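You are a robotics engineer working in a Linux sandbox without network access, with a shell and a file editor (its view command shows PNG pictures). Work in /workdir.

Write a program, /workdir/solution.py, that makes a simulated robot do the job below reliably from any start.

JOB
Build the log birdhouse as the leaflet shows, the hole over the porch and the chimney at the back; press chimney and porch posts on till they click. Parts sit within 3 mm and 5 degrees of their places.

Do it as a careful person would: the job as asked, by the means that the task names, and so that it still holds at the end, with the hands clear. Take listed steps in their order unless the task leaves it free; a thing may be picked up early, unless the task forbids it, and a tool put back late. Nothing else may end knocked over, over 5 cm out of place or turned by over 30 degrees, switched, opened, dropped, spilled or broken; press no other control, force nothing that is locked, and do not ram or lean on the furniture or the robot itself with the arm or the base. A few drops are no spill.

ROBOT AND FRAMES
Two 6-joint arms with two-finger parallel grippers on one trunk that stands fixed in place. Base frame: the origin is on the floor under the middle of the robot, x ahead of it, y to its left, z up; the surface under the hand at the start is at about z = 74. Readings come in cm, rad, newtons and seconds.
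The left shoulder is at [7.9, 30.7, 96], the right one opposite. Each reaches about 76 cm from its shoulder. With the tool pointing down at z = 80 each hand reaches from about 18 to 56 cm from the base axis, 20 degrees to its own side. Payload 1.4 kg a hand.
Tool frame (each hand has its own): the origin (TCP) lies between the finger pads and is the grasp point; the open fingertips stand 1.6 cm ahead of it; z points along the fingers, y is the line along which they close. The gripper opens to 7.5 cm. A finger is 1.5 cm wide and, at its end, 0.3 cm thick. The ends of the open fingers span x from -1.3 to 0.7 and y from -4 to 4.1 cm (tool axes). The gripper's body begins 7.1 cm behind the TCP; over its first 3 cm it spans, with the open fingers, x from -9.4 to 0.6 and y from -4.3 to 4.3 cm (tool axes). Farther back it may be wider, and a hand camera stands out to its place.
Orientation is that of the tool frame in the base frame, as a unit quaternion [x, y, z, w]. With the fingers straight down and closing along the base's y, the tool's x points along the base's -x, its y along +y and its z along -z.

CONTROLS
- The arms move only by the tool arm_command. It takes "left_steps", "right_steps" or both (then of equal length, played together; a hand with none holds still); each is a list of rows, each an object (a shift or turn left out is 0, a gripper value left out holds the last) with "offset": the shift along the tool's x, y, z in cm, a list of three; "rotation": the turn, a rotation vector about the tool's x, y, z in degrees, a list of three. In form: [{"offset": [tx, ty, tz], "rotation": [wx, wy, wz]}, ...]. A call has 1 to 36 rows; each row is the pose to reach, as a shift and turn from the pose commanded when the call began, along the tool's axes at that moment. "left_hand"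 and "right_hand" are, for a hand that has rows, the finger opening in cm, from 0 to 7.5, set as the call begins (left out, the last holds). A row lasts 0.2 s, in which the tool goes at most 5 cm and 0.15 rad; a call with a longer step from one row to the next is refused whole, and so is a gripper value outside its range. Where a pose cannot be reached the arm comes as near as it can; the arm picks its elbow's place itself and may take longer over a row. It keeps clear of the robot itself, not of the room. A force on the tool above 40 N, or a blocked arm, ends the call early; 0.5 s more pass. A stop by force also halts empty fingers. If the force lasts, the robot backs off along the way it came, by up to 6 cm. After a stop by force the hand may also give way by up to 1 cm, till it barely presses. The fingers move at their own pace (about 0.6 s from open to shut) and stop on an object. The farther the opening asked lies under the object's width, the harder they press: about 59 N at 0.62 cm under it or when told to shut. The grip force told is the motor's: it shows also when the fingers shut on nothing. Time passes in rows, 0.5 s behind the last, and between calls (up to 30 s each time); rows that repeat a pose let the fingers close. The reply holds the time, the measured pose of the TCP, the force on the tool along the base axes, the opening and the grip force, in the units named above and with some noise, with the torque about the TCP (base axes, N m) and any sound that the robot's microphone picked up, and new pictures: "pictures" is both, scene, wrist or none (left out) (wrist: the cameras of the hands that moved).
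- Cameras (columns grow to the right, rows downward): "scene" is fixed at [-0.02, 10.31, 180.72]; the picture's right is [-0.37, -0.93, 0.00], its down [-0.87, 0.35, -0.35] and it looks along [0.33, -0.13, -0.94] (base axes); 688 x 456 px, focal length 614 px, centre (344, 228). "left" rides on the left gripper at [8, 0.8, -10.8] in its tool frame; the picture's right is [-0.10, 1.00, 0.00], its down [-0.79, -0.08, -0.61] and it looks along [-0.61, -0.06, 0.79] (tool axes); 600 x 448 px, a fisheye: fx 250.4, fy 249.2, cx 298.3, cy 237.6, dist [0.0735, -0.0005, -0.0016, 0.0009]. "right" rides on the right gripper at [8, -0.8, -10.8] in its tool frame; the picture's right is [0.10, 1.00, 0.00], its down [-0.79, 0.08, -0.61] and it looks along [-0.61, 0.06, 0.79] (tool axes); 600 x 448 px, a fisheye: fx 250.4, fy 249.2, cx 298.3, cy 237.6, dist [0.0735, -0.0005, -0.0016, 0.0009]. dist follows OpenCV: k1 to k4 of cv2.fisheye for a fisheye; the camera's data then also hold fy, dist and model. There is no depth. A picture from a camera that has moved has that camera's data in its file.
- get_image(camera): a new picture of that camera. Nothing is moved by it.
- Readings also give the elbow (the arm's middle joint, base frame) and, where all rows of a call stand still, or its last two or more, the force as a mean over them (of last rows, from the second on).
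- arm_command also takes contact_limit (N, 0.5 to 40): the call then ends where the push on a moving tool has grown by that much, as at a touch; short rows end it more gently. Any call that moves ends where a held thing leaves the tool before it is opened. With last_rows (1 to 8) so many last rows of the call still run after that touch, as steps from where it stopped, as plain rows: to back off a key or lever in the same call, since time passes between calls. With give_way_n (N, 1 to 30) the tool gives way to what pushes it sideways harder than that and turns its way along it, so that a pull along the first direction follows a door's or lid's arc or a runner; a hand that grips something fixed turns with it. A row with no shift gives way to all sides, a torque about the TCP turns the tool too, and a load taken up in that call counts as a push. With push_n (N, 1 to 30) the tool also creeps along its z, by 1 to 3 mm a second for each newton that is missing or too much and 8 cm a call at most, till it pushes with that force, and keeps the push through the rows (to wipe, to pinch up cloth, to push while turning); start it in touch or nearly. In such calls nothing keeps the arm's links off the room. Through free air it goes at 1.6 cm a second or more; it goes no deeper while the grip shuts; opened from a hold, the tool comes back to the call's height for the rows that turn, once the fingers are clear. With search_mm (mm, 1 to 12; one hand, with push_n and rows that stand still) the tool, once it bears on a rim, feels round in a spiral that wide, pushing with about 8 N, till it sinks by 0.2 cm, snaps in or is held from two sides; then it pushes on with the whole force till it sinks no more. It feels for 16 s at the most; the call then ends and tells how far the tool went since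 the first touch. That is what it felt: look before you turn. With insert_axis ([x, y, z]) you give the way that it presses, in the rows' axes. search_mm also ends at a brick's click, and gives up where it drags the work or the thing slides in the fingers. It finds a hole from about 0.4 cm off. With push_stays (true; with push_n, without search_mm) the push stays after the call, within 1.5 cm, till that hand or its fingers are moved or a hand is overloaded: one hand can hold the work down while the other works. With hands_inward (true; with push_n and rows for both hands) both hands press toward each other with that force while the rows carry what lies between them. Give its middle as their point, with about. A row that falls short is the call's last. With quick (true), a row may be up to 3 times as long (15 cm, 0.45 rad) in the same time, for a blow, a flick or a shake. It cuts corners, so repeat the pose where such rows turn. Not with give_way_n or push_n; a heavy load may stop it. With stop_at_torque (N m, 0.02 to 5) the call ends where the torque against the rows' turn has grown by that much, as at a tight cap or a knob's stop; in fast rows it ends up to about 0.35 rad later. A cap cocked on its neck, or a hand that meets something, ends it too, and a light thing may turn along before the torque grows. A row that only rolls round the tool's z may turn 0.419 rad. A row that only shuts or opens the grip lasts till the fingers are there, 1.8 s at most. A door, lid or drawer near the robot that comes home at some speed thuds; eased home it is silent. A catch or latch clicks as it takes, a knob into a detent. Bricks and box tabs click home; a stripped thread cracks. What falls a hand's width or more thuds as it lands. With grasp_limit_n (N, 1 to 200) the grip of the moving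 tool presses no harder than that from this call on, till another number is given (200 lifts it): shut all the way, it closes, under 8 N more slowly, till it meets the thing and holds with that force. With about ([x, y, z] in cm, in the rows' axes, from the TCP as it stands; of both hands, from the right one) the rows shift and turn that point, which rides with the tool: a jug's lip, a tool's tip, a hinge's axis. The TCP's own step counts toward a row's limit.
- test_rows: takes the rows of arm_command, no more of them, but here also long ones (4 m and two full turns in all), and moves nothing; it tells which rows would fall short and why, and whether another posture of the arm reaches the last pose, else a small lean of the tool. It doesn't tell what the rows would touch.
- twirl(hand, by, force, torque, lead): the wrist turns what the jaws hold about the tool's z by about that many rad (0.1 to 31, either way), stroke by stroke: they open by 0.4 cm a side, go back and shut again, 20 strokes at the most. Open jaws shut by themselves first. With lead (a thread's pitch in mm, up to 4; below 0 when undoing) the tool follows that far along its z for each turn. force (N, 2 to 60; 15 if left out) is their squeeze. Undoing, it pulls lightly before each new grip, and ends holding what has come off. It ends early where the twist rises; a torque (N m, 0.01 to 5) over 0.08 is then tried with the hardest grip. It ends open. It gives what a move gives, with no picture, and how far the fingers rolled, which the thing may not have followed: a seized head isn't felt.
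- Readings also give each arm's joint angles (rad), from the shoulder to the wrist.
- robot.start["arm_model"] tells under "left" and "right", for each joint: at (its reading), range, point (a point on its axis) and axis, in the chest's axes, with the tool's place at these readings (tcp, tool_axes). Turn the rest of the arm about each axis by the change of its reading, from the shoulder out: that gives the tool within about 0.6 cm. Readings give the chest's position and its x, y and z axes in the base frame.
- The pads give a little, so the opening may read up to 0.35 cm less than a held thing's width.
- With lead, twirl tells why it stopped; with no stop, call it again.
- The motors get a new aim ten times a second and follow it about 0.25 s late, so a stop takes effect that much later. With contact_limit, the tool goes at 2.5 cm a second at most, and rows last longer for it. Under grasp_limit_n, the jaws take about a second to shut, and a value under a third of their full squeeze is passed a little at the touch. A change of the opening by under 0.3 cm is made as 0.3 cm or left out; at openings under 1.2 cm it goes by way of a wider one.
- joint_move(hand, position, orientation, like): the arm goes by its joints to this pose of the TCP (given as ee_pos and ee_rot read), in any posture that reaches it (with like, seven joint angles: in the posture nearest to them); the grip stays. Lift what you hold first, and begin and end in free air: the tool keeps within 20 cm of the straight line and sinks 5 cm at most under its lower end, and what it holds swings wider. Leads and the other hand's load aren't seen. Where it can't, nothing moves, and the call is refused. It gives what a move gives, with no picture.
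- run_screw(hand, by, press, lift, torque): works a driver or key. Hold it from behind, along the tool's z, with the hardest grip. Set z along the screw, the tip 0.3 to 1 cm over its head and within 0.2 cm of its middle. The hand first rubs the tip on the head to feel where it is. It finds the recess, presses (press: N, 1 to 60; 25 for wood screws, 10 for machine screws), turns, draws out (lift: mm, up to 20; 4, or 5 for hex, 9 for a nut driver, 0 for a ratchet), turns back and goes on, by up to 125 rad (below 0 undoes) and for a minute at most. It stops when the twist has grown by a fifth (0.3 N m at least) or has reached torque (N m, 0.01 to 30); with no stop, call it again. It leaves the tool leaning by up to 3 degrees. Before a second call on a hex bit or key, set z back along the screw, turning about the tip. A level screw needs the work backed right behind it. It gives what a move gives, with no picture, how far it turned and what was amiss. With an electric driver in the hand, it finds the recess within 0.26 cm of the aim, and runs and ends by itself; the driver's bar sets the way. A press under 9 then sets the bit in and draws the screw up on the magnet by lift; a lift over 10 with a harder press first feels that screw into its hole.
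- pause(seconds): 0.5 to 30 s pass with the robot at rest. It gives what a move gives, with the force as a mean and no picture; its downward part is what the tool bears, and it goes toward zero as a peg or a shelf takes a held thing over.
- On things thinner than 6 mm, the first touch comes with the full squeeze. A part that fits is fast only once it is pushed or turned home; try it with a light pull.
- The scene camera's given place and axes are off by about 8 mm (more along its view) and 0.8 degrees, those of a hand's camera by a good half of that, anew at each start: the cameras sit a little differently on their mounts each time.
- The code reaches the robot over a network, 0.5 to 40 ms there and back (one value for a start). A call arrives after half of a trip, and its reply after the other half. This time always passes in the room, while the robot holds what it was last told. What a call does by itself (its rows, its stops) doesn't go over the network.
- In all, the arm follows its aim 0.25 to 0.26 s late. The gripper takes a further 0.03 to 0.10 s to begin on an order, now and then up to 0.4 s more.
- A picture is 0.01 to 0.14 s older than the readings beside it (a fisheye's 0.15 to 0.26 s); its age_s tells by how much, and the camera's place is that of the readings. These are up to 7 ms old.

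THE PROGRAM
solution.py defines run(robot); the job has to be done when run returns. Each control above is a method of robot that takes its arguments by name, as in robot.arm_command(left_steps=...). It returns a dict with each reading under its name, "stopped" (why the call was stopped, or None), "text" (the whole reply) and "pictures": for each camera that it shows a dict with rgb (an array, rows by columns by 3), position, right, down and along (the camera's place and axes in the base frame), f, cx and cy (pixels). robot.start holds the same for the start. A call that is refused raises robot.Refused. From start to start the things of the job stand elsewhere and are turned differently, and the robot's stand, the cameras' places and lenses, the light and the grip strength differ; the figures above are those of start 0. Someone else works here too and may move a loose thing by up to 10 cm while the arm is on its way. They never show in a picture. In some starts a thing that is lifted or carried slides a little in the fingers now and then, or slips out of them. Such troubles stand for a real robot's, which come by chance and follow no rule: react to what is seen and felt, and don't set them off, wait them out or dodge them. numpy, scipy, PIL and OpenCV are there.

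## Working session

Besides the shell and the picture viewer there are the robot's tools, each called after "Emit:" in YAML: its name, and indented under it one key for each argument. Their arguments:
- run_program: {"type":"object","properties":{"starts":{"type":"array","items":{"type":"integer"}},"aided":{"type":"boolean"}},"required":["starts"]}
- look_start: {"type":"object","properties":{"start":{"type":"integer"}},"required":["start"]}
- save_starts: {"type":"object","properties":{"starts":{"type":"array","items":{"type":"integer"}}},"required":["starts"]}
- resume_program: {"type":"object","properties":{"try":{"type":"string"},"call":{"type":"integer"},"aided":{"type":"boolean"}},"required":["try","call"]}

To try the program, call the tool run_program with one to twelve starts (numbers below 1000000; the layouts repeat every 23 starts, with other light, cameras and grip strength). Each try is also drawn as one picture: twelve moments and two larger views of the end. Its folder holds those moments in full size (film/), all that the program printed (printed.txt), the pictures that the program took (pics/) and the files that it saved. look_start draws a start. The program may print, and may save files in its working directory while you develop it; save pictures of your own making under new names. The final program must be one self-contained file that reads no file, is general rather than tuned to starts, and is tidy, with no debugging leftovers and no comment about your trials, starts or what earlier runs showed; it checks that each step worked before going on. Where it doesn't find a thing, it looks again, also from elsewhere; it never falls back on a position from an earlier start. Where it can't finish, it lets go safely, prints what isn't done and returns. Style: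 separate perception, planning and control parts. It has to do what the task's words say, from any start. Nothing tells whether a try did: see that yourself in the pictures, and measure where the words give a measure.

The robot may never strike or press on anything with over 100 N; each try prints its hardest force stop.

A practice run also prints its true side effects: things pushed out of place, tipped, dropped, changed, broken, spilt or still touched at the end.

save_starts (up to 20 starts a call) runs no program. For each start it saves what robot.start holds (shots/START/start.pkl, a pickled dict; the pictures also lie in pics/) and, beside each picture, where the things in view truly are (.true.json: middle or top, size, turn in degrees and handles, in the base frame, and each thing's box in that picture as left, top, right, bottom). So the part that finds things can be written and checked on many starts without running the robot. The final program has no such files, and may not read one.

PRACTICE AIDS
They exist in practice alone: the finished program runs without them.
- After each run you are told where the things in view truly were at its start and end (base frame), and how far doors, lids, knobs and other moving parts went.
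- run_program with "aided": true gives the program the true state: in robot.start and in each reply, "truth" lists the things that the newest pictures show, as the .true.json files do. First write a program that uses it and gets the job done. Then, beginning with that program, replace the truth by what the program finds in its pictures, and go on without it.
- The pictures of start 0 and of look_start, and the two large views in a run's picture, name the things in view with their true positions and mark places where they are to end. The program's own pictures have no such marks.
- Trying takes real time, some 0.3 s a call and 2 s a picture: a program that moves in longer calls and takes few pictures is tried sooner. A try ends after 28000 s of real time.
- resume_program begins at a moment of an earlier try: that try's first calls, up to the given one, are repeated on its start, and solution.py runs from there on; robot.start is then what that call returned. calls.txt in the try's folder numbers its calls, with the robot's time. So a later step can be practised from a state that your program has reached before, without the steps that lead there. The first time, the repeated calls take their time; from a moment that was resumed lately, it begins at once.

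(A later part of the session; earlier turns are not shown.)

```bash
cd /workdir && cat src/60_control.py src/20_kit.py
```

```text
# =============================================================================
# Control: moving one arm
# =============================================================================

def eased(count):
    """Shares of a way that starts and ends softly."""
    shares = np.arange(1, count + 1) / count
    return shares * shares * (3 - 2 * shares)


class Arm:
    """Turns true tool poses into rows for one arm, and reports what it feels and sees."""

    def __init__(self, robot, side):
        self.robot, self.side, self.reply = robot, side, robot.start
        self.model = ArmModel(robot.start, side)
        self.commanded, self.trim = self.read, np.eye(4)
        self.held, self.grip_width, self.parked, self.clicked = None, 0.0, False, False

    @property
    def read(self):
        return read_pose(self.reply, self.side)

    @property
    def tool(self):
        return self.model.true_pose(self.read)

    @property
    def opening(self):
        return self.reply[self.side + "_width"]

    @property
    def grips_something(self):
        return self.opening > 0.5 * self.grip_width

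    @property
    def squeezes(self):
        return self.reply[self.side + "_grasp_force"] > 5

    def _rows(self, commands):
        twists = to_twist(inverse(self.commanded) @ np.array(commands))
        return {self.side + "_steps": [{"offset": t[:3].tolist(), "rotation": (t[3:] / DEG).tolist()} for t in twists]}

    def play(self, commands, opening=None):
        """Sends poses as the arm reads them; raises Trouble if the arm is stopped on the way."""
        hand = {} if opening is None else {self.side + "_hand": float(min(opening, WIDEST))}
        for first in range(0, len(commands), 36):
            part = commands[first:first + 36]
            self.reply = self.robot.arm_command(**self._rows(part), **hand)
            self.commanded, text = part[-1], self.reply["text"]
            self.clicked |= any(sound in text.partition("heard:")[2] for sound in ("snap", "click"))
            reason = self.reply["stopped"] or "out of reach" in text and "out of reach"
            if reason:
                self.relax()
                raise Trouble(f"the {self.side} arm stopped: {reason}")

    def relax(self):
        """Makes the present pose the command, so that the arm presses on nothing."""
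        self.commanded, self.trim = self.read, np.eye(4)
        with contextlib.suppress(self.robot.Refused):
            self.reply = self.robot.joint_move(
                hand=self.side, position=self.reply[self.side + "_ee_pos"],
                orientation=self.reply[self.side + "_ee_rot"], like=self.reply[self.side + "_joint angles"])

    def can_reach(self, postures):
        """Asks the robot whether it can take these postures, one after the other."""
        try:
            return "fall short" not in self.robot.test_rows(**self._rows(self.model.chain(postures[:36])[0]))["text"]
        except self.robot.Refused:
            return True

    def can_follow(self, corners):
        return self.can_reach(np.vstack([joint_line(self.model, a, b, 25)[1:] for a, b in zip(corners, corners[1:])]))

    def follow(self, corners, opening=None):
        """Travels through postures, easing into and out of each, and comes to rest."""
        commands, last = [], self.model.solve(self.commanded)[0]
        for corner in corners[1:]:
            for count in itertools.count(3):
                way = self.model.chain(last + np.outer(np.r_[0, eased(count)], corner - last))[0]
                distance, angle = gap(way[:-1], way[1:])
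                if distance.max() < 4.0 and angle.max() < 0.135:
                    break
            commands, last = commands + list(way[1:]), corner
        self.trim = np.eye(4)
        self.play(commands + commands[-1:] * 2, opening)

    def _command_for(self, tools):
        return self.model.chain(self.model.angles_for(tools)[0])[0] @ self.trim

    def glide(self, tool, step=0.35, rest=1):
        """Goes straight to a true tool pose, step cm in each row."""
        goal = self._command_for(tool)
        distance, angle = gap(self.commanded, goal)
        count = int(max(distance, 10 * angle) / step) + 1
        self.play(list(between(self.commanded, goal, np.arange(1, count + 1) / count)) + [goal] * rest)

    def sway_down(self, tool, height, width):
        """Sinks the last bit to a pose in small circles, so that edges slip past each other."""
        self.glide(raised(tool, height), step=0.5, rest=0)
        shares = np.arange(1, 22) / 21
        across, size = unit(tool[:3, Y] * (1, 1, 0)), width * np.minimum(1, 7 * (1 - shares))
        offsets = (np.outer(size * np.sin(7 * np.pi * shares), across)
                   + np.outer(0.6 * size * np.cos(7 * np.pi * shares), np.cross(across, (0, 0, 1))))
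        self.play(list(self._command_for(raised(pose(p=offsets) @ tool, height * (1 - shares)))))

    def learn_lag(self):
        """From now on, glides make up for how far the arm rests off its command."""
        self.trim = inverse(self.read) @ self.commanded

    def settle(self, tool, tolerance=0.05):
        """Glides to a pose and nudges the soft joints till they are there."""
        self.glide(tool)
        for _ in range(5):
            miss = to_twist(inverse(self.tool) @ tool)
            if norm((tool[:3, 3] - self.tool[:3, 3]) * (1, 1, 0.5)) < tolerance and norm(miss[3:]) < 0.4 * DEG:
                break
            self.trim = self.trim @ from_twist(miss)
            self.glide(tool, rest=0)

    def slide(self, tools):
        """Moves through true tool poses, easing in and out, about 3 cm a second."""
        way = self._command_for(tools)
        distance, angle = gap(way[:-1], way[1:])
        places = eased(int((distance.sum() + 15 * angle.sum()) / 0.6) + 3) * (len(way) - 1.001)
        self.play([between(way[int(p)], way[int(p) + 1], [p % 1])[0] for p in places])

    def press_down(self, point, force):
        """Presses down on a point of the held part and eases off again.

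        Where the command for that would run into the robot's body, the push slants toward the fingers' way.
        """
        forces, ahead = force * np.r_[eased(9), 1, 1, 1, 1 - eased(7), 0], unit(self.read[:3, Z] * (1, 1, 0))
        for slant in (0.0, 0.2, 0.4):
            postures = self.model.pressing(self.model.solve(self.commanded)[0], point, slant * ahead - (0, 0, 1), forces)
            if self.can_reach(postures[[4, 8]]):
                break
        with contextlib.suppress(Trouble):
            self.play(list(self.model.chain(postures)[0]))

    def stand_still(self):
        """Lets the arm come to rest and gets fresh readings."""
        self.trim = np.eye(4)
        self.play([self.commanded] * 3)

    def set_opening(self, opening):
        self.play([self.commanded] * 2, opening)

    def look(self):
        return View(self.model, self.reply, self.robot.get_image(camera=self.side)["pictures"][self.side])
# =============================================================================
# The kit: the parts' shapes, and their places as the leaflet shows them
# =============================================================================

TABLE = 74.0
PLATE = 1.6                     # thickness of the floor
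HOUSE_Y = 2.4                   # middle of the walls on the floor; the porch is toward -y
DOWEL_X, DOWEL_Y, DOWEL_TOP = 5.5, 4.2, 10.8
NOTCH = 1.1
RIDGE, CHIMNEY_Y = 9.74, 3.88    # on the roof: top of the ridge beam, and the place of its peg
PORCH_PEGS = [(side * 5.04, -7.78) for side in (1, -1)]
WARM, GREEN, BRIGHT, SOLID = range(4)
HALF_TURN = spin(Z, np.pi)


def log_pieces(axis, half_length, hole, lowest=-1.0):
    """A notched log along an axis; a sill is one cut off at its middle."""
    def cut(profile):
        return [(u, max(v, lowest)) for u, v in profile]
    body = cut([(s * u, t * v) for s in (1, -1) for t in (1, -1) for u, v in ((1, 0.65), (0.57, 1))])
    waist = cut([(s, t * 0.5) for s in (1, -1) for t in (1, -1)])
    pieces = [prism(body, axis, NOTCH - hole, hole - NOTCH)]
    for end in (1, -1):
        pieces += [prism(waist, axis, end * (hole - NOTCH), end * (hole + NOTCH)),
                   prism(body, axis, end * (hole + NOTCH), end * half_length)]
    return pieces


def log_shape(half_length, hole):
    notches = list(itertools.product((hole, -hole), (1, -1)))
    rims = [((x, 0, up * 0.5), (0, 0, up), 0.38) for x, up in notches]
    creases = [((x + side * NOTCH, -1, up * 0.5), (x + side * NOTCH, 1, up * 0.5), (0, 0, up), (-side, 0, 0))
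               for x, up in notches for side in (1, -1)]
    return Shape(log_pieces(X, half_length, hole), rims, creases)


def floor_shape():
    pieces = [block(-8.47, 8.47, -9.57, 9.57, 0.04, PLATE - 0.09)]
    for x in (DOWEL_X, -DOWEL_X):
        pieces += [p + (x, HOUSE_Y, PLATE) for p in log_pieces(Y, 6.5, DOWEL_Y, lowest=-0.14)]
        pieces += [turned([(0.3, PLATE + 0.4), (0.3, 10.48), (0.18, DOWEL_TOP - 0.08)], (x, HOUSE_Y + y))
                   for y in (DOWEL_Y, -DOWEL_Y)]
    pieces += [turned([(0.32, PLATE - 0.2), (0.32, PLATE + 0.72), (0.24, PLATE + 0.88)], peg) for peg in PORCH_PEGS]
    return Shape(pieces)


def gable_shape(entrance):
    rims = [((0, side * 0.8, 2.8), (0, side, 0), 1.39) for side in (1, -1) if entrance]
    return Shape([prism([(-7.8, 0), (7.8, 0), (7.8, 0.8), (0, 7.33), (-7.8, 0.8)], Y, -0.8, 0.8)], rims)


def roof_shape():
    """Two shingled slabs, the ridge beam with the chimney's peg, and the keel below it."""
    sine, cosine, pieces = np.sin(40 * DEG), np.cos(40 * DEG), []
    for side in (1, -1):
        eave, up, out = np.array([(side * 9.234, 0), (-side * cosine, sine), (side * sine, cosine)])
        profiles = [[eave, eave + 0.55 * out, (0, 7.75), (0, 7.75 + 0.55 / cosine)]]
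        for foot in (eave + 0.55 * out + (0.1 + 2.806 * row) * up for row in range(4)):
            head = foot + 2.806 * up
            profiles.append([foot - 0.05 * out, foot + 0.24 * out, head + 0.01 * out, head - 0.05 * out])
        pieces += [prism(profile, Y, -7.61, 7.61) for profile in profiles]
    keel = [(side * y, z) for side in (1, -1) for y, z in ((3.27, 7.75), (3.27, 6.3), (2.78, 5.4))]
    pieces += [block(-0.885, 0.885, -7.68, 7.68, 7.8, RIDGE), prism(keel, X, -0.4, 0.4),
               turned([(0.32, RIDGE - 0.1), (0.32, 10.85), (0.22, 11.0)], (0, CHIMNEY_Y))]

    def clarity(point, along):
        if abs(along[Y]) < 0.9 or point[Z] < 1.2:
            return 1.0
        return 0.3 if point[Z] > 7.5 else 0.0

    return Shape(pieces, clarity=clarity)


def chimney_shape():
    pieces = [block(-1.105, 1.105, -1.105, 1.105, 0, 3.28), block(-1.24, 1.24, -1.24, 1.24, 3.28, 3.69)]
    return Shape(pieces, [((0, 0, 0), (0, 0, -1), 0.41)], step=0.15)


def post_shape():
    knob = [(0.75 * np.sin(angle), 4.23 - 0.62 * np.cos(angle)) for angle in np.array([35, 70, 110, 145, 168]) * DEG]
    pieces = [turned([(0.8, 0), (0.8, 3.35), (0.37, 3.68)], sides=16), turned(knob, sides=16)]
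    return Shape(pieces, [((0, 0, 0), (0, 0, -1), 0.4)], step=0.15)


class Kind:
    """One sort of part. Rests are groups of poses on the table that look alike from afar."""

    def __init__(self, name, count, shape, colour, rests, symmetries=(np.eye(4),), outline=None):
        self.name, self.count, self.shape, self.colour, self.rests = name, count, shape, colour, rests
        self.symmetries = np.array(symmetries)
        self.hull = Shape([shape.corners if outline is None else outline], step=0.6)


def quarter_turns(rest, count=4):
    return [spin(Z, k * 2 * np.pi / count) @ rest for k in range(count)]


def lying(shape, height, tilt=0.0):
    """A small upright part laid on its side, its z along the table's x."""
    return shift(z=height) @ spin(Y, np.pi / 2 - tilt) @ pose(p=-shape.middle)


LONG_SHAPE, SHORT_SHAPE, FLOOR_SHAPE = log_shape(7.8, DOWEL_X), log_shape(6.5, DOWEL_Y), floor_shape()
CHIMNEY_SHAPE, POST_SHAPE = chimney_shape(), post_shape()
LOG_RESTS = [[shift(z=1)]]
LOG_FLIPS = [np.eye(4)] + [spin(axis, np.pi) for axis in (X, Y, Z)]
FLOOR = Kind("floor", 1, FLOOR_SHAPE, WARM, [quarter_turns(pose())], outline=FLOOR_SHAPE.pieces[0])
LONG_PLAIN = Kind("long plain log", 6, LONG_SHAPE, WARM, LOG_RESTS, LOG_FLIPS)
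LONG_GREEN = Kind("long green log", 2, LONG_SHAPE, GREEN, LOG_RESTS, LOG_FLIPS)
SHORT_PLAIN = Kind("short plain log", 4, SHORT_SHAPE, WARM, LOG_RESTS, LOG_FLIPS)
SHORT_GREEN = Kind("short green log", 2, SHORT_SHAPE, GREEN, LOG_RESTS, LOG_FLIPS)
FRONT_GABLE = Kind("gable with a hole", 1, gable_shape(True), WARM, [[pose()]], quarter_turns(pose(), 2))
BACK_GABLE = Kind("plain gable", 1, gable_shape(False), WARM, [[pose()]], quarter_turns(pose(), 2))
ROOF = Kind("roof", 1, roof_shape(), WARM, [[pose(), spin(Z, np.pi / 2)]])
CHIMNEY = Kind("chimney", 1, CHIMNEY_SHAPE, WARM, [quarter_turns(lying(CHIMNEY_SHAPE, 1.18, 2.4 * DEG))],
               quarter_turns(pose()))
POST = Kind("porch post", 2, POST_SHAPE, BRIGHT, [quarter_turns(lying(POST_SHAPE, 0.8), 2)], quarter_turns(pose(), 12))
LOGS, GABLES = [LONG_PLAIN, LONG_GREEN, SHORT_PLAIN, SHORT_GREEN], [FRONT_GABLE, BACK_GABLE]
PARTS = LOGS + GABLES + [ROOF, CHIMNEY, POST]


class Seat:
    """A part's place in the floor's frame, and how far above it the part first meets the house.

    The bearer is the seat of the part whose peg it goes on, if that is not the floor.
    """

    def __init__(self, kind, where, entry, clicks=False, bearer=None):
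        self.kind, self.pose, self.entry, self.clicks, self.bearer = kind, where, entry, clicks, bearer

    def on(self, floor_pose):
        return Thing(self.kind, floor_pose @ self.pose)


def course(kind, height):
    """The seats of two logs that lie opposite each other."""
    if kind.shape is LONG_SHAPE:
        places = [shift(0, HOUSE_Y + side * DOWEL_Y, height) for side in (1, -1)]
    else:
        places = [shift(side * DOWEL_X, HOUSE_Y, height) @ spin(Z, np.pi / 2) for side in (1, -1)]
    return [Seat(kind, place, DOWEL_TOP + 0.5 - height) for place in places]


WALL_TOP = PLATE + 8
ROOF_SEAT = Seat(ROOF, shift(0, HOUSE_Y, WALL_TOP - 0.42), 2.35)
LEAFLET = [course(kind, PLATE + 1 + layer) for layer, kind in enumerate(
    (LONG_PLAIN, SHORT_PLAIN, LONG_PLAIN, SHORT_GREEN, LONG_GREEN, SHORT_PLAIN, LONG_PLAIN))]
LEAFLET += [[Seat(kind, shift(0, HOUSE_Y + y, WALL_TOP), DOWEL_TOP - WALL_TOP)
             for kind, y in ((BACK_GABLE, DOWEL_Y), (FRONT_GABLE, -DOWEL_Y))],
            [ROOF_SEAT],
            [Seat(CHIMNEY, ROOF_SEAT.pose @ shift(0, CHIMNEY_Y, RIDGE), 1.26, clicks=True, bearer=ROOF_SEAT)],
            [Seat(POST, shift(x, y, PLATE), 0.9, clicks=True) for x, y in PORCH_PEGS]]
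SEATS = list(itertools.chain(*LEAFLET))


class Thing:
    """A part and where it is."""

    def __init__(self, kind, where):
        self.kind, self.shape, self.pose = kind, kind.shape, where

    @property
    def middle(self):
        return apply(self.pose, self.shape.middle)

    def at(self, where):
        return Thing(self.kind, where)
```

```bash
cd /workdir && cat src/40_perception.py | sed -n 1,420p
```

```text
# =============================================================================
# Perception: pictures, edge fits, finding parts, and calibration
# =============================================================================

def ramp(value, low, high):
    return np.clip((value - low) / (high - low), 0, 1)


def sample(image, pixels, how=cv2.INTER_LINEAR):
    """Image values at a 2-D array of pixel positions; zero outside."""
    return cv2.remap(image, np.ascontiguousarray(pixels, np.float32), None, how)


class View:
    """A fisheye picture of a wrist camera, with the pose of the camera and its hand."""

    def __init__(self, model, reply, picture):
        self.model, self.opening = model, reply[model.side + "_width"]
        self.read = read_pose(reply, model.side)
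        self.given_mount = inverse(self.read) @ camera_pose(picture)
        self.focal = np.array([picture["f"], picture["fy"]])
        self.centre = np.array([picture["cx"], picture["cy"]]) - 0.5
        self.distortion = np.r_[np.array(picture["dist"])[::-1], 1]
        self.rgb = picture["rgb"]
        red, green, blue = np.moveaxis(self.rgb.astype(np.float32), 2, 0)
        tones = np.dstack([(red + green + blue) / 3, red - blue, 1.5 * green - 0.75 * (red + blue)])
        self.tones = cv2.GaussianBlur(tones, (0, 0), 0.6)
        self.wobble = np.zeros(6)
        self._colours = None
        self.place()
        self.open = self._open_pixels()

    def camera_for(self, errors):
        return self.model.true_pose(self.read, errors) @ self.given_mount @ self.model.mount_error(errors)

    def place(self):
        self.camera = self.camera_for(self.model.errors) @ from_twist(self.wobble)
        self.tool = self.camera @ inverse(self.given_mount @ self.model.mount_error())
        self.eye = self.camera[:3, 3]

    def pixels_of(self, local):
        """Pixel positions of points in the camera's frame."""
        across = np.hypot(local[..., X], local[..., Y]) + 1e-9
        angle = np.arctan2(across, local[..., Z])
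        scale = angle * np.polyval(self.distortion, angle * angle) / across
        return local[..., :2] * scale[..., None] * self.focal + self.centre

    def project(self, points):
        return self.pixels_of((points - self.eye) @ self.camera[:3, :3])

    def _open_pixels(self):
        """Mask of the pixels inside the lens that the hand does not cover."""
        mask = np.zeros(self.rgb.shape[:2], np.uint8)
        cv2.circle(mask, tuple(int(c) for c in self.centre), 296, 1, -1)
        for piece in hand_pieces(self.opening):
            points = (piece[:, None] + piece[None]).reshape(-1, 3) / 2
            outline = cv2.convexHull(self.project(apply(self.tool, points)).round().astype(np.int32))
            cv2.fillConvexPoly(mask, outline, 0)
        return cv2.erode(mask, np.ones((7, 7)), borderValue=0).astype(np.float32)

    def shows(self, points):
        """Which points fall on open pixels."""
        if not len(points):
            return np.zeros(0, bool)
        return sample(self.open, self.project(points)[None], cv2.INTER_NEAREST)[0] > 0

    @property
    def colours(self):
        """How warm, green, bright and unlike the table each pixel is, from 0 to 1."""
        if self._colours is None:
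            self._colours = self._classify()
        return self._colours

    def _classify(self):
        smooth = cv2.GaussianBlur(self.rgb.astype(np.float32), (0, 0), 0.8)
        red, green, blue = np.moveaxis(np.log(smooth + 15) - 0.6 * np.log(268 - smooth), 2, 0)
        tint = np.dstack([red - blue, green - (red + blue) / 2, (red + green + blue) / 3])
        spots = np.array(list(itertools.product(np.arange(30, 62), np.arange(-45, 46), [TABLE])))
        spots = spots[self.shows(spots)]
        seen = sample(tint, self.project(spots)[None])[0] if len(spots) > 50 else tint[self.open > 0]
        table = np.median(seen[seen[:, 0] <= np.median(seen[:, 0])], axis=0)
        tint[..., 2] -= table[2]
        tint[..., :2] -= table[:2] * np.exp(0.5 * np.minimum(tint[..., 2:], 0))
        bare = (np.abs(tint) < (0.22, 0.08, 0.5)).all(2) * self.open
        local = cv2.resize(np.dstack([tint * bare[..., None], bare]), None, fx=0.25, fy=0.25,
                           interpolation=cv2.INTER_AREA)
        local = cv2.resize(cv2.GaussianBlur(local, (0, 0), 6), self.open.shape[::-1])
        warmth, greenness, light = np.moveaxis(tint - local[..., :3] / (local[..., 3:] + 0.02), 2, 0)
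        green = ramp(greenness - 0.3 * np.maximum(warmth, 0), 0.12, 0.24) * (1 - ramp(light, 0.9, 1.3))
        warm, bright = ramp(warmth, 0.18, 0.34), ramp(light, 0.2, 0.45)
        solid = np.maximum.reduce([warm, green, bright])
        return np.dstack([np.maximum(warm, bright) * (1 - green), green, bright * (1 - ramp(warmth, 0.3, 0.6)),
                          solid]).astype(np.float32)

    def hidden(self, points, things, own=None):
        """Which points lie behind any of the things."""
        hidden = np.zeros(len(points), bool)
        for thing in things:
            into, rest = inverse(thing.pose), np.flatnonzero(~hidden)
            grow, short = (-0.01, 0.05) if thing is own else (0.04, 0.3)
            hidden[rest] = thing.shape.hides(apply(into, self.eye), apply(into, points[rest]), grow, short)
        return hidden


class Edges:
    """Model edge points of one rigid body that a view should show, and where it shows them."""

    def __init__(self, view, points, tangents, clarity=1.0):
        self.view, self.points, self.tangents, self.clarity = view, points, tangents, clarity

    @classmethod
    def of(cls, view, body, others):
        """The edges of a body, which is a list of things; the first one gives the frame."""
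        points, tangents, clarity = [], [], []
        for thing in body:
            shape = thing.shape
            toward = unit(apply(inverse(thing.pose), view.eye) - shape.points)
            facing = np.sort([(toward * shape.left).sum(1), (toward * shape.right).sum(1)], axis=0)
            keep = np.flatnonzero((facing[1] > 0) & ((facing[0] <= 0) | shape.sharp & (facing[0] > 0.25)))
            keep = keep[view.shows(apply(thing.pose, shape.points[keep]))]
            keep = keep[~view.hidden(apply(thing.pose, shape.points[keep]), list(body) + list(others), thing)]
            local = inverse(body[0].pose) @ thing.pose
            points.append(apply(local, shape.points[keep]))
            tangents.append(shape.tangents[keep] @ local[:3, :3].T)
            clarity.append(shape.clarity[keep])
        return cls(view, np.vstack(points), np.vstack(tangents), np.concatenate(clarity))

    def search(self, relative, reach):
        """Finds the picture's edge near each point, for the body at a pose in the camera's frame."""
        expected = self.view.pixels_of(apply(relative, self.points))
        stretch = 100 * (self.view.pixels_of(apply(relative, self.points + 0.01 * self.tangents)) - expected)
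        along, self.weights = unit(stretch), self.clarity * np.clip(norm(stretch) / 2.5, 0.4, 3)
        self.normals = along[:, ::-1] * (-1, 1)
        offsets = np.arange(-reach - 1.5, reach + 1.6, 0.5)
        slope = self._slopes(expected, along, offsets)
        before, here, after = slope[:, :-2], slope[:, 1:-1], slope[:, 2:]
        merit = here * (here >= before) * (here > after) * np.exp(-0.5 * (offsets[2:-2] / (0.62 * reach)) ** 2)
        best = np.arange(len(merit)), merit.argmax(1)
        bend = np.minimum(before[best] - 2 * here[best] + after[best], -1e-3)
        found = offsets[2:-2][best[1]] + np.clip(0.25 * (before[best] - after[best]) / bend, -0.5, 0.5)
        self.pixels = expected + found[:, None] * self.normals
        self.strength = np.where(merit[best] > 0, here[best], 0)

    def _slopes(self, pixels, along, offsets):
        lines = pixels[:, None] + offsets[:, None] * self.normals[:, None]
        profile = sum(sample(self.view.tones, lines + side * along[:, None], cv2.INTER_CUBIC)
                      for side in (-1.2, 0, 1.2)) / 3
        return norm(profile[:, 2:] - profile[:, :-2])

    def misses(self, relative):
        return ((self.pixels - self.view.pixels_of(apply(relative, self.points))) * self.normals).sum(1)

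    def jacobian(self, relative):
        """Pixels that each point moves across its edge for a twist of the body."""
        steps = relative @ pose(p=1e-3 * np.eye(4, 3))
        across = (self.view.pixels_of(apply(steps, self.points)) * self.normals).sum(2)
        slopes = (across[:3] - across[3]).T * 1e3
        return np.c_[slopes, np.cross(self.points, slopes)]

    def equations(self, relative, tolerance):
        """Normal equations for a twist of the body, with far misses weighted down."""
        miss, jacobian = self.misses(relative), self.jacobian(relative)
        weight = 0.8 * self.weights * ramp(self.strength, 3, 25) ** 2 / (1 + (miss / tolerance) ** 2) ** 2
        return jacobian.T * weight @ jacobian, jacobian.T @ (weight * miss)

    def agreement(self, relative):
        """From 0 to 1 for each point: how surely the picture has an edge there."""
        return ramp(self.strength, 4, 12) * (1 - ramp(np.abs(self.misses(relative)), 0.7, 1.5))


class Outline(Edges):
    """Edges that are only sought where a large convex thing ends and the table begins."""

    def _slopes(self, pixels, along, offsets):
        outward = np.sign(((pixels - (pixels.min(0) + pixels.max(0)) / 2) * self.normals).sum(1))[:, None]

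        def solid(distances):
            return np.mean([sample(self.view.colours, pixels[:, None] + (offsets[1:-1] + d * outward)[..., None]
                                   * self.normals[:, None])[..., SOLID] for d in distances], axis=0)

        return 40 * np.maximum(solid((-1, -3, -6, -10, -15)) - solid((1, 2, 3)) - 0.4, 0)


COARSE, MEDIUM, FINE = (10, 7, 5, 3, 2, 2), (5, 3, 2, 2), (3, 2, 2)
ON_TABLE = np.array([1.0, 1.0, 0.08, 0.15 * DEG, 0.15 * DEG, 10 * DEG])
FREE = np.array([1.0, 1.0, 1.0, 3 * DEG, 3 * DEG, 5 * DEG])
NEARBY = np.array([0.3, 0.3, 0.2, 0.4 * DEG, 0.4 * DEG, 1 * DEG])
PLAY = np.array([0.07, 0.07, 0.04, 0.12 * DEG, 0.12 * DEG, 0.3 * DEG])
IN_HAND = np.array([0.25, 0.05, 0.25, 0.7 * DEG, 2 * DEG, 0.7 * DEG])
SLID = np.array([0.9, 0.07, 0.6, 1 * DEG, 12 * DEG, 1 * DEG])
WOBBLE = np.array([0.04] * 3 + [0.07 * DEG] * 3)


class Fit:
    """Moves a body from its given pose till its edges lie on those of the views.

    The spread tells how far it may be off, along and about the axes of a frame.
    The support is the share of its expected edges that the pictures confirm.
    While that is poor, the fit starts again from other poses.
    """

    def __init__(self, views, body, others=(), spread=ON_TABLE, reaches=MEDIUM, frame=None, restarts=0,
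                 enough=0.82, finder=Edges):
        self.start = body[0].pose
        into_axes = adjoint(inverse(pose(p=self.start[:3, 3]) if frame is None else frame) @ self.start)
        self.prior = into_axes.T / spread ** 2 @ into_axes
        self.edges = [e for e in (finder.of(view, body, others) for view in views) if len(e.points) >= 8]
        self.count = sum(len(edges.points) for edges in self.edges)
        best = self._descend(self.start, reaches)
        if restarts and self.edges:
            best = self._descend(self._improve(best, restarts, enough)[1], (2,))
        self.support, self.pose = best

    def _improve(self, best, restarts, enough):
        """Tries steps that move the edges by a few pixels, and now and then a fresh start."""
        jacobian = np.vstack([edges.jacobian(self.relative(edges)) for edges in self.edges])
        visible = jacobian.T @ jacobian / len(jacobian)
        near, far = (np.linalg.cholesky(np.linalg.inv(m)) for m in (2 * self.prior + visible / 6, 1.5 * self.prior))
        for number, kick in enumerate(np.random.default_rng(0).normal(size=(restarts, 6))):
            if best[0] > enough:
                break
            if number % 3 == 2:
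                result = self._descend(self.start @ from_twist(far @ kick), COARSE)
            else:
                result = self._descend(best[1] @ from_twist(near @ kick), MEDIUM)
            best = max(best, result, key=self._merit)
        return best

    def _merit(self, result):
        support, where = result
        offset = to_twist(inverse(self.start) @ where)
        return support - 0.03 * np.log1p(offset @ self.prior @ offset / 4)

    def _descend(self, start, reaches):
        self.pose = start
        for reach in reaches:
            for edges in self.edges:
                edges.search(self.relative(edges), reach)
            for _ in range(2):
                stiffness, pull = self.prior, -self.prior @ to_twist(inverse(self.start) @ self.pose)
                for edges in self.edges:
                    matrix, vector = self._equations(edges, 0.4 * reach, shaky=len(self.edges) > 1)
                    stiffness, pull = stiffness + matrix, pull + vector
                self.pose = self.pose @ from_twist(np.linalg.solve(stiffness, pull))
        confirmed = sum(edges.weights @ edges.agreement(self.relative(edges)) for edges in self.edges)
        return confirmed / (sum(edges.weights.sum() for edges in self.edges) + 5), self.pose

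    def relative(self, edges):
        return inverse(edges.view.camera) @ self.pose

    def _equations(self, edges, tolerance, shaky):
        matrix, vector = edges.equations(self.relative(edges), tolerance)
        if not shaky:
            return matrix, vector
        carry = adjoint(inverse(self.relative(edges)))
        soften = np.linalg.inv(np.eye(6) + matrix @ (carry * WOBBLE ** 2) @ carry.T)
        return soften @ matrix, soften @ vector


def best_views(views, thing, others, count):
    """The views that show a thing largest and most fully."""
    probes = apply(thing.pose, thing.kind.hull.points[::3])
    probes += 0.15 * (thing.middle - probes)
    rated = []
    for view in views:
        shown = view.shows(probes)
        if shown.mean() > 0.3:
            shown[shown] = ~view.hidden(probes[shown], others)
            offset = view.eye - thing.middle
            rated.append((shown.mean() ** 2 * (0.3 + unit(offset)[Z]) / norm(offset) ** 2, view))
    return [view for merit, view in sorted(rated, key=lambda r: -r[0])[:count] if merit > 0]


def colour_share(views, thing, others=()):
    """How much of what the views show at a thing's place has its colour."""
    probes = apply(thing.pose, thing.kind.hull.points)
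    probes += 0.3 * (probes.mean(0) - probes)
    values = [np.zeros(1)]
    for view in views:
        shown = probes[view.shows(probes)]
        shown = shown[~view.hidden(shown, others)]
        if len(shown):
            values.append(sample(view.colours, view.project(shown)[None])[0, :, thing.kind.colour])
    return np.concatenate(values).mean()


class Map:
    """What the views show at a few heights over the table, as seen from above."""

    CELL, HEIGHTS = 0.4, (1.0, 3.5, 6.0)

    def __init__(self, views, others=(), low=(12, -64), high=(80, 60), heights=HEIGHTS):
        xs, ys = (np.arange(a, b, self.CELL) for a, b in zip(low, high))
        self.cells = np.stack(np.meshgrid(xs, ys, indexing="ij"), -1)
        self.heights = heights
        masks = [self._mask(view, others) for view in views]
        self.layers = [self._layer(views, masks, TABLE + height) for height in heights]

    @staticmethod
    def _mask(view, others):
        mask = view.open.copy()
        for piece in (apply(thing.pose, p) for thing in others for p in thing.shape.pieces):
            if apply(inverse(view.camera), piece)[:, Z].min() > 0:
                cv2.fillConvexPoly(mask, cv2.convexHull(view.project(piece).round().astype(np.int32)), 0)
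        return mask

    def _layer(self, views, masks, z):
        points = np.insert(self.cells, Z, z, axis=-1)
        total, weights = 0.7e-3, 1e-3
        for view, mask in zip(views, masks):
            pixels, offset = view.project(points), view.eye - points
            weight = (sample(mask, pixels) * (30 / norm(offset)) ** 2 * unit(offset)[..., Z] ** 2)[..., None]
            total, weights = total + weight * sample(view.colours, pixels), weights + weight
        return ramp(total / weights, 0.45, 0.92).astype(np.float32)

    def candidates(self, kind, rest):
        """Yields the matches (score, pose on the table) of a kind in a resting pose, best first."""
        reach = int(kind.hull.radius / self.CELL) + 4
        grid = np.stack(np.meshgrid(*[np.arange(-reach, reach + 1) * self.CELL] * 2, indexing="ij"), -1)
        yaws = np.arange(0, np.pi, (15 if kind.hull.radius < 4 else 6) * DEG)
        scores = np.array([self._match(kind, spin(Z, yaw) @ rest, grid) for yaw in yaws])
        best = scores.max(0)
        while True:
            cell = np.unravel_index(best.argmax(), best.shape)
            where = pose(turn(Z, yaws[scores[:, cell[0], cell[1]].argmax()]), np.r_[self.cells[cell], TABLE])
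            yield best[cell], where
            best[self.under(Thing(kind, where @ rest), 1.2)] = -1

    def under(self, thing, margin):
        """Mask of the cells that a thing stands on."""
        points = np.insert(self.cells.reshape(-1, 2), Z, TABLE + self.heights[0], axis=1)
        near = thing.kind.hull.distance(apply(inverse(thing.pose), points), margin + 0.1) < margin
        return near.reshape(self.cells.shape[:2])

    def erase(self, thing):
        self.layers[0][self.under(thing, 0.4)] = 0

    def _match(self, kind, where, grid):
        distances = [kind.hull.distance(apply(inverse(where), np.insert(grid.reshape(-1, 2), Z, z, axis=1)), 3)
                     .reshape(grid.shape[:2]) for z in self.heights]
        inside = [(d < -0.1) / (np.array(distances) < -0.1).sum() for d in distances]
        around = [(d > 0.35) & (distances[0] < 1.1) for d in distances]
        shares = np.array([0.7, 0.2, 0.1][:len(self.heights)])
        score = 0
        for layer, body, ring, share in zip(self.layers, inside, around, shares / shares.sum()):
            for channel, kernel in ((kind.colour, body), (SOLID, -share * ring / ring.sum())):
                if kernel.any():
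                    score = score + cv2.filter2D(layer[..., channel], -1, kernel, borderType=cv2.BORDER_CONSTANT)
        return score


class Ground:
    """The table top: its near edge, and where things stand that are not known parts."""

    FOREIGN_HEIGHT = 22.0

    def __init__(self, views, things):
        chart = Map(views, things, heights=(0.3,))
        self.origin, self.size = chart.cells[0, 0], chart.cells.shape[:2]
        self.near_edge = min(apply(thing.pose, thing.shape.corners)[:, X].min() for thing in things)
        solid = (chart.layers[0][..., SOLID] > 0.65) & (self.field(things) > 0.8)
        solid = (solid & (chart.cells[..., X] > self.near_edge + 1)).astype(np.uint8)
        solid = cv2.morphologyEx(solid, cv2.MORPH_OPEN, np.ones((2, 2)))
        self.foreign = self._distances(1 - solid) - self._distances(solid)
        _, _, stats, centres = cv2.connectedComponentsWithStats(solid)
        areas, places = stats[1:, cv2.CC_STAT_AREA] * Map.CELL ** 2, self.origin + centres[1:, ::-1] * Map.CELL
        self.blobs = [(area, np.r_[place, TABLE + 1]) for area, place in zip(areas, places) if area > 2]

    @staticmethod
    def _distances(mask):
        return np.minimum(cv2.distanceTransform(mask, cv2.DIST_L2, 5) * Map.CELL, 50)

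    def _cells(self, points):
        return ((points[..., :2] - self.origin) / Map.CELL).round().astype(np.int32)

    def field(self, things):
        """Each cell's distance from the things, as seen from above."""
        free = np.ones(self.size, np.uint8)
        for thing in things:
            corners = self._cells(apply(thing.pose, thing.shape.corners))
            cv2.fillConvexPoly(free, cv2.convexHull(np.ascontiguousarray(corners[:, ::-1])), 0)
        return self._distances(free)

    def lookup(self, field, points):
        return field[tuple(np.moveaxis(np.clip(self._cells(points), 0, np.array(self.size) - 1), -1, 0))]

    def from_foreign(self, points):
        return np.maximum(self.lookup(self.foreign, points), points[..., Z] - TABLE - self.FOREIGN_HEIGHT)


def rest_of(thing):
    """The way of resting on the table that is nearest to the thing's pose."""
    rests = np.array(list(itertools.chain(*thing.kind.rests)))[:, None] @ thing.kind.symmetries
    return max(rests.reshape(-1, 4, 4), key=lambda rest: rest[Z, :3] @ thing.pose[Z, :3])


def level(thing):
    """The pose of the thing resting on the table that is nearest to its own."""
    rest = rest_of(thing)
    flat = thing.pose @ inverse(rest)
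    return pose(turn(Z, heading(flat)), (flat[X, 3], flat[Y, 3], TABLE)) @ rest


def overlap(a, b):
    """Whether two things would take up the same room."""
    probes = [apply(inverse(q.pose) @ p.pose, (p.kind.hull.points + p.kind.hull.points.mean(0)) / 2)
              for p, q in ((a, b), (b, a))]
    return min(b.kind.hull.distance(probes[0], 1).min(), a.kind.hull.distance(probes[1], 1).min()) < 0


def find_parts(views, wanted, known):
    """Finds loose parts on the table, large ones first; wanted counts them by kind.

    Returns the sure finds, and the doubtful ones in the order in which they deserve a closer look.
    """
    chart, found, doubtful, sought = Map(views, known), [], [], Counter(wanted)
    sought[BACK_GABLE] += sought.pop(FRONT_GABLE, 0)

    def missing(kind):
        return sum(thing.kind is kind for thing in found) < sought[kind]
```

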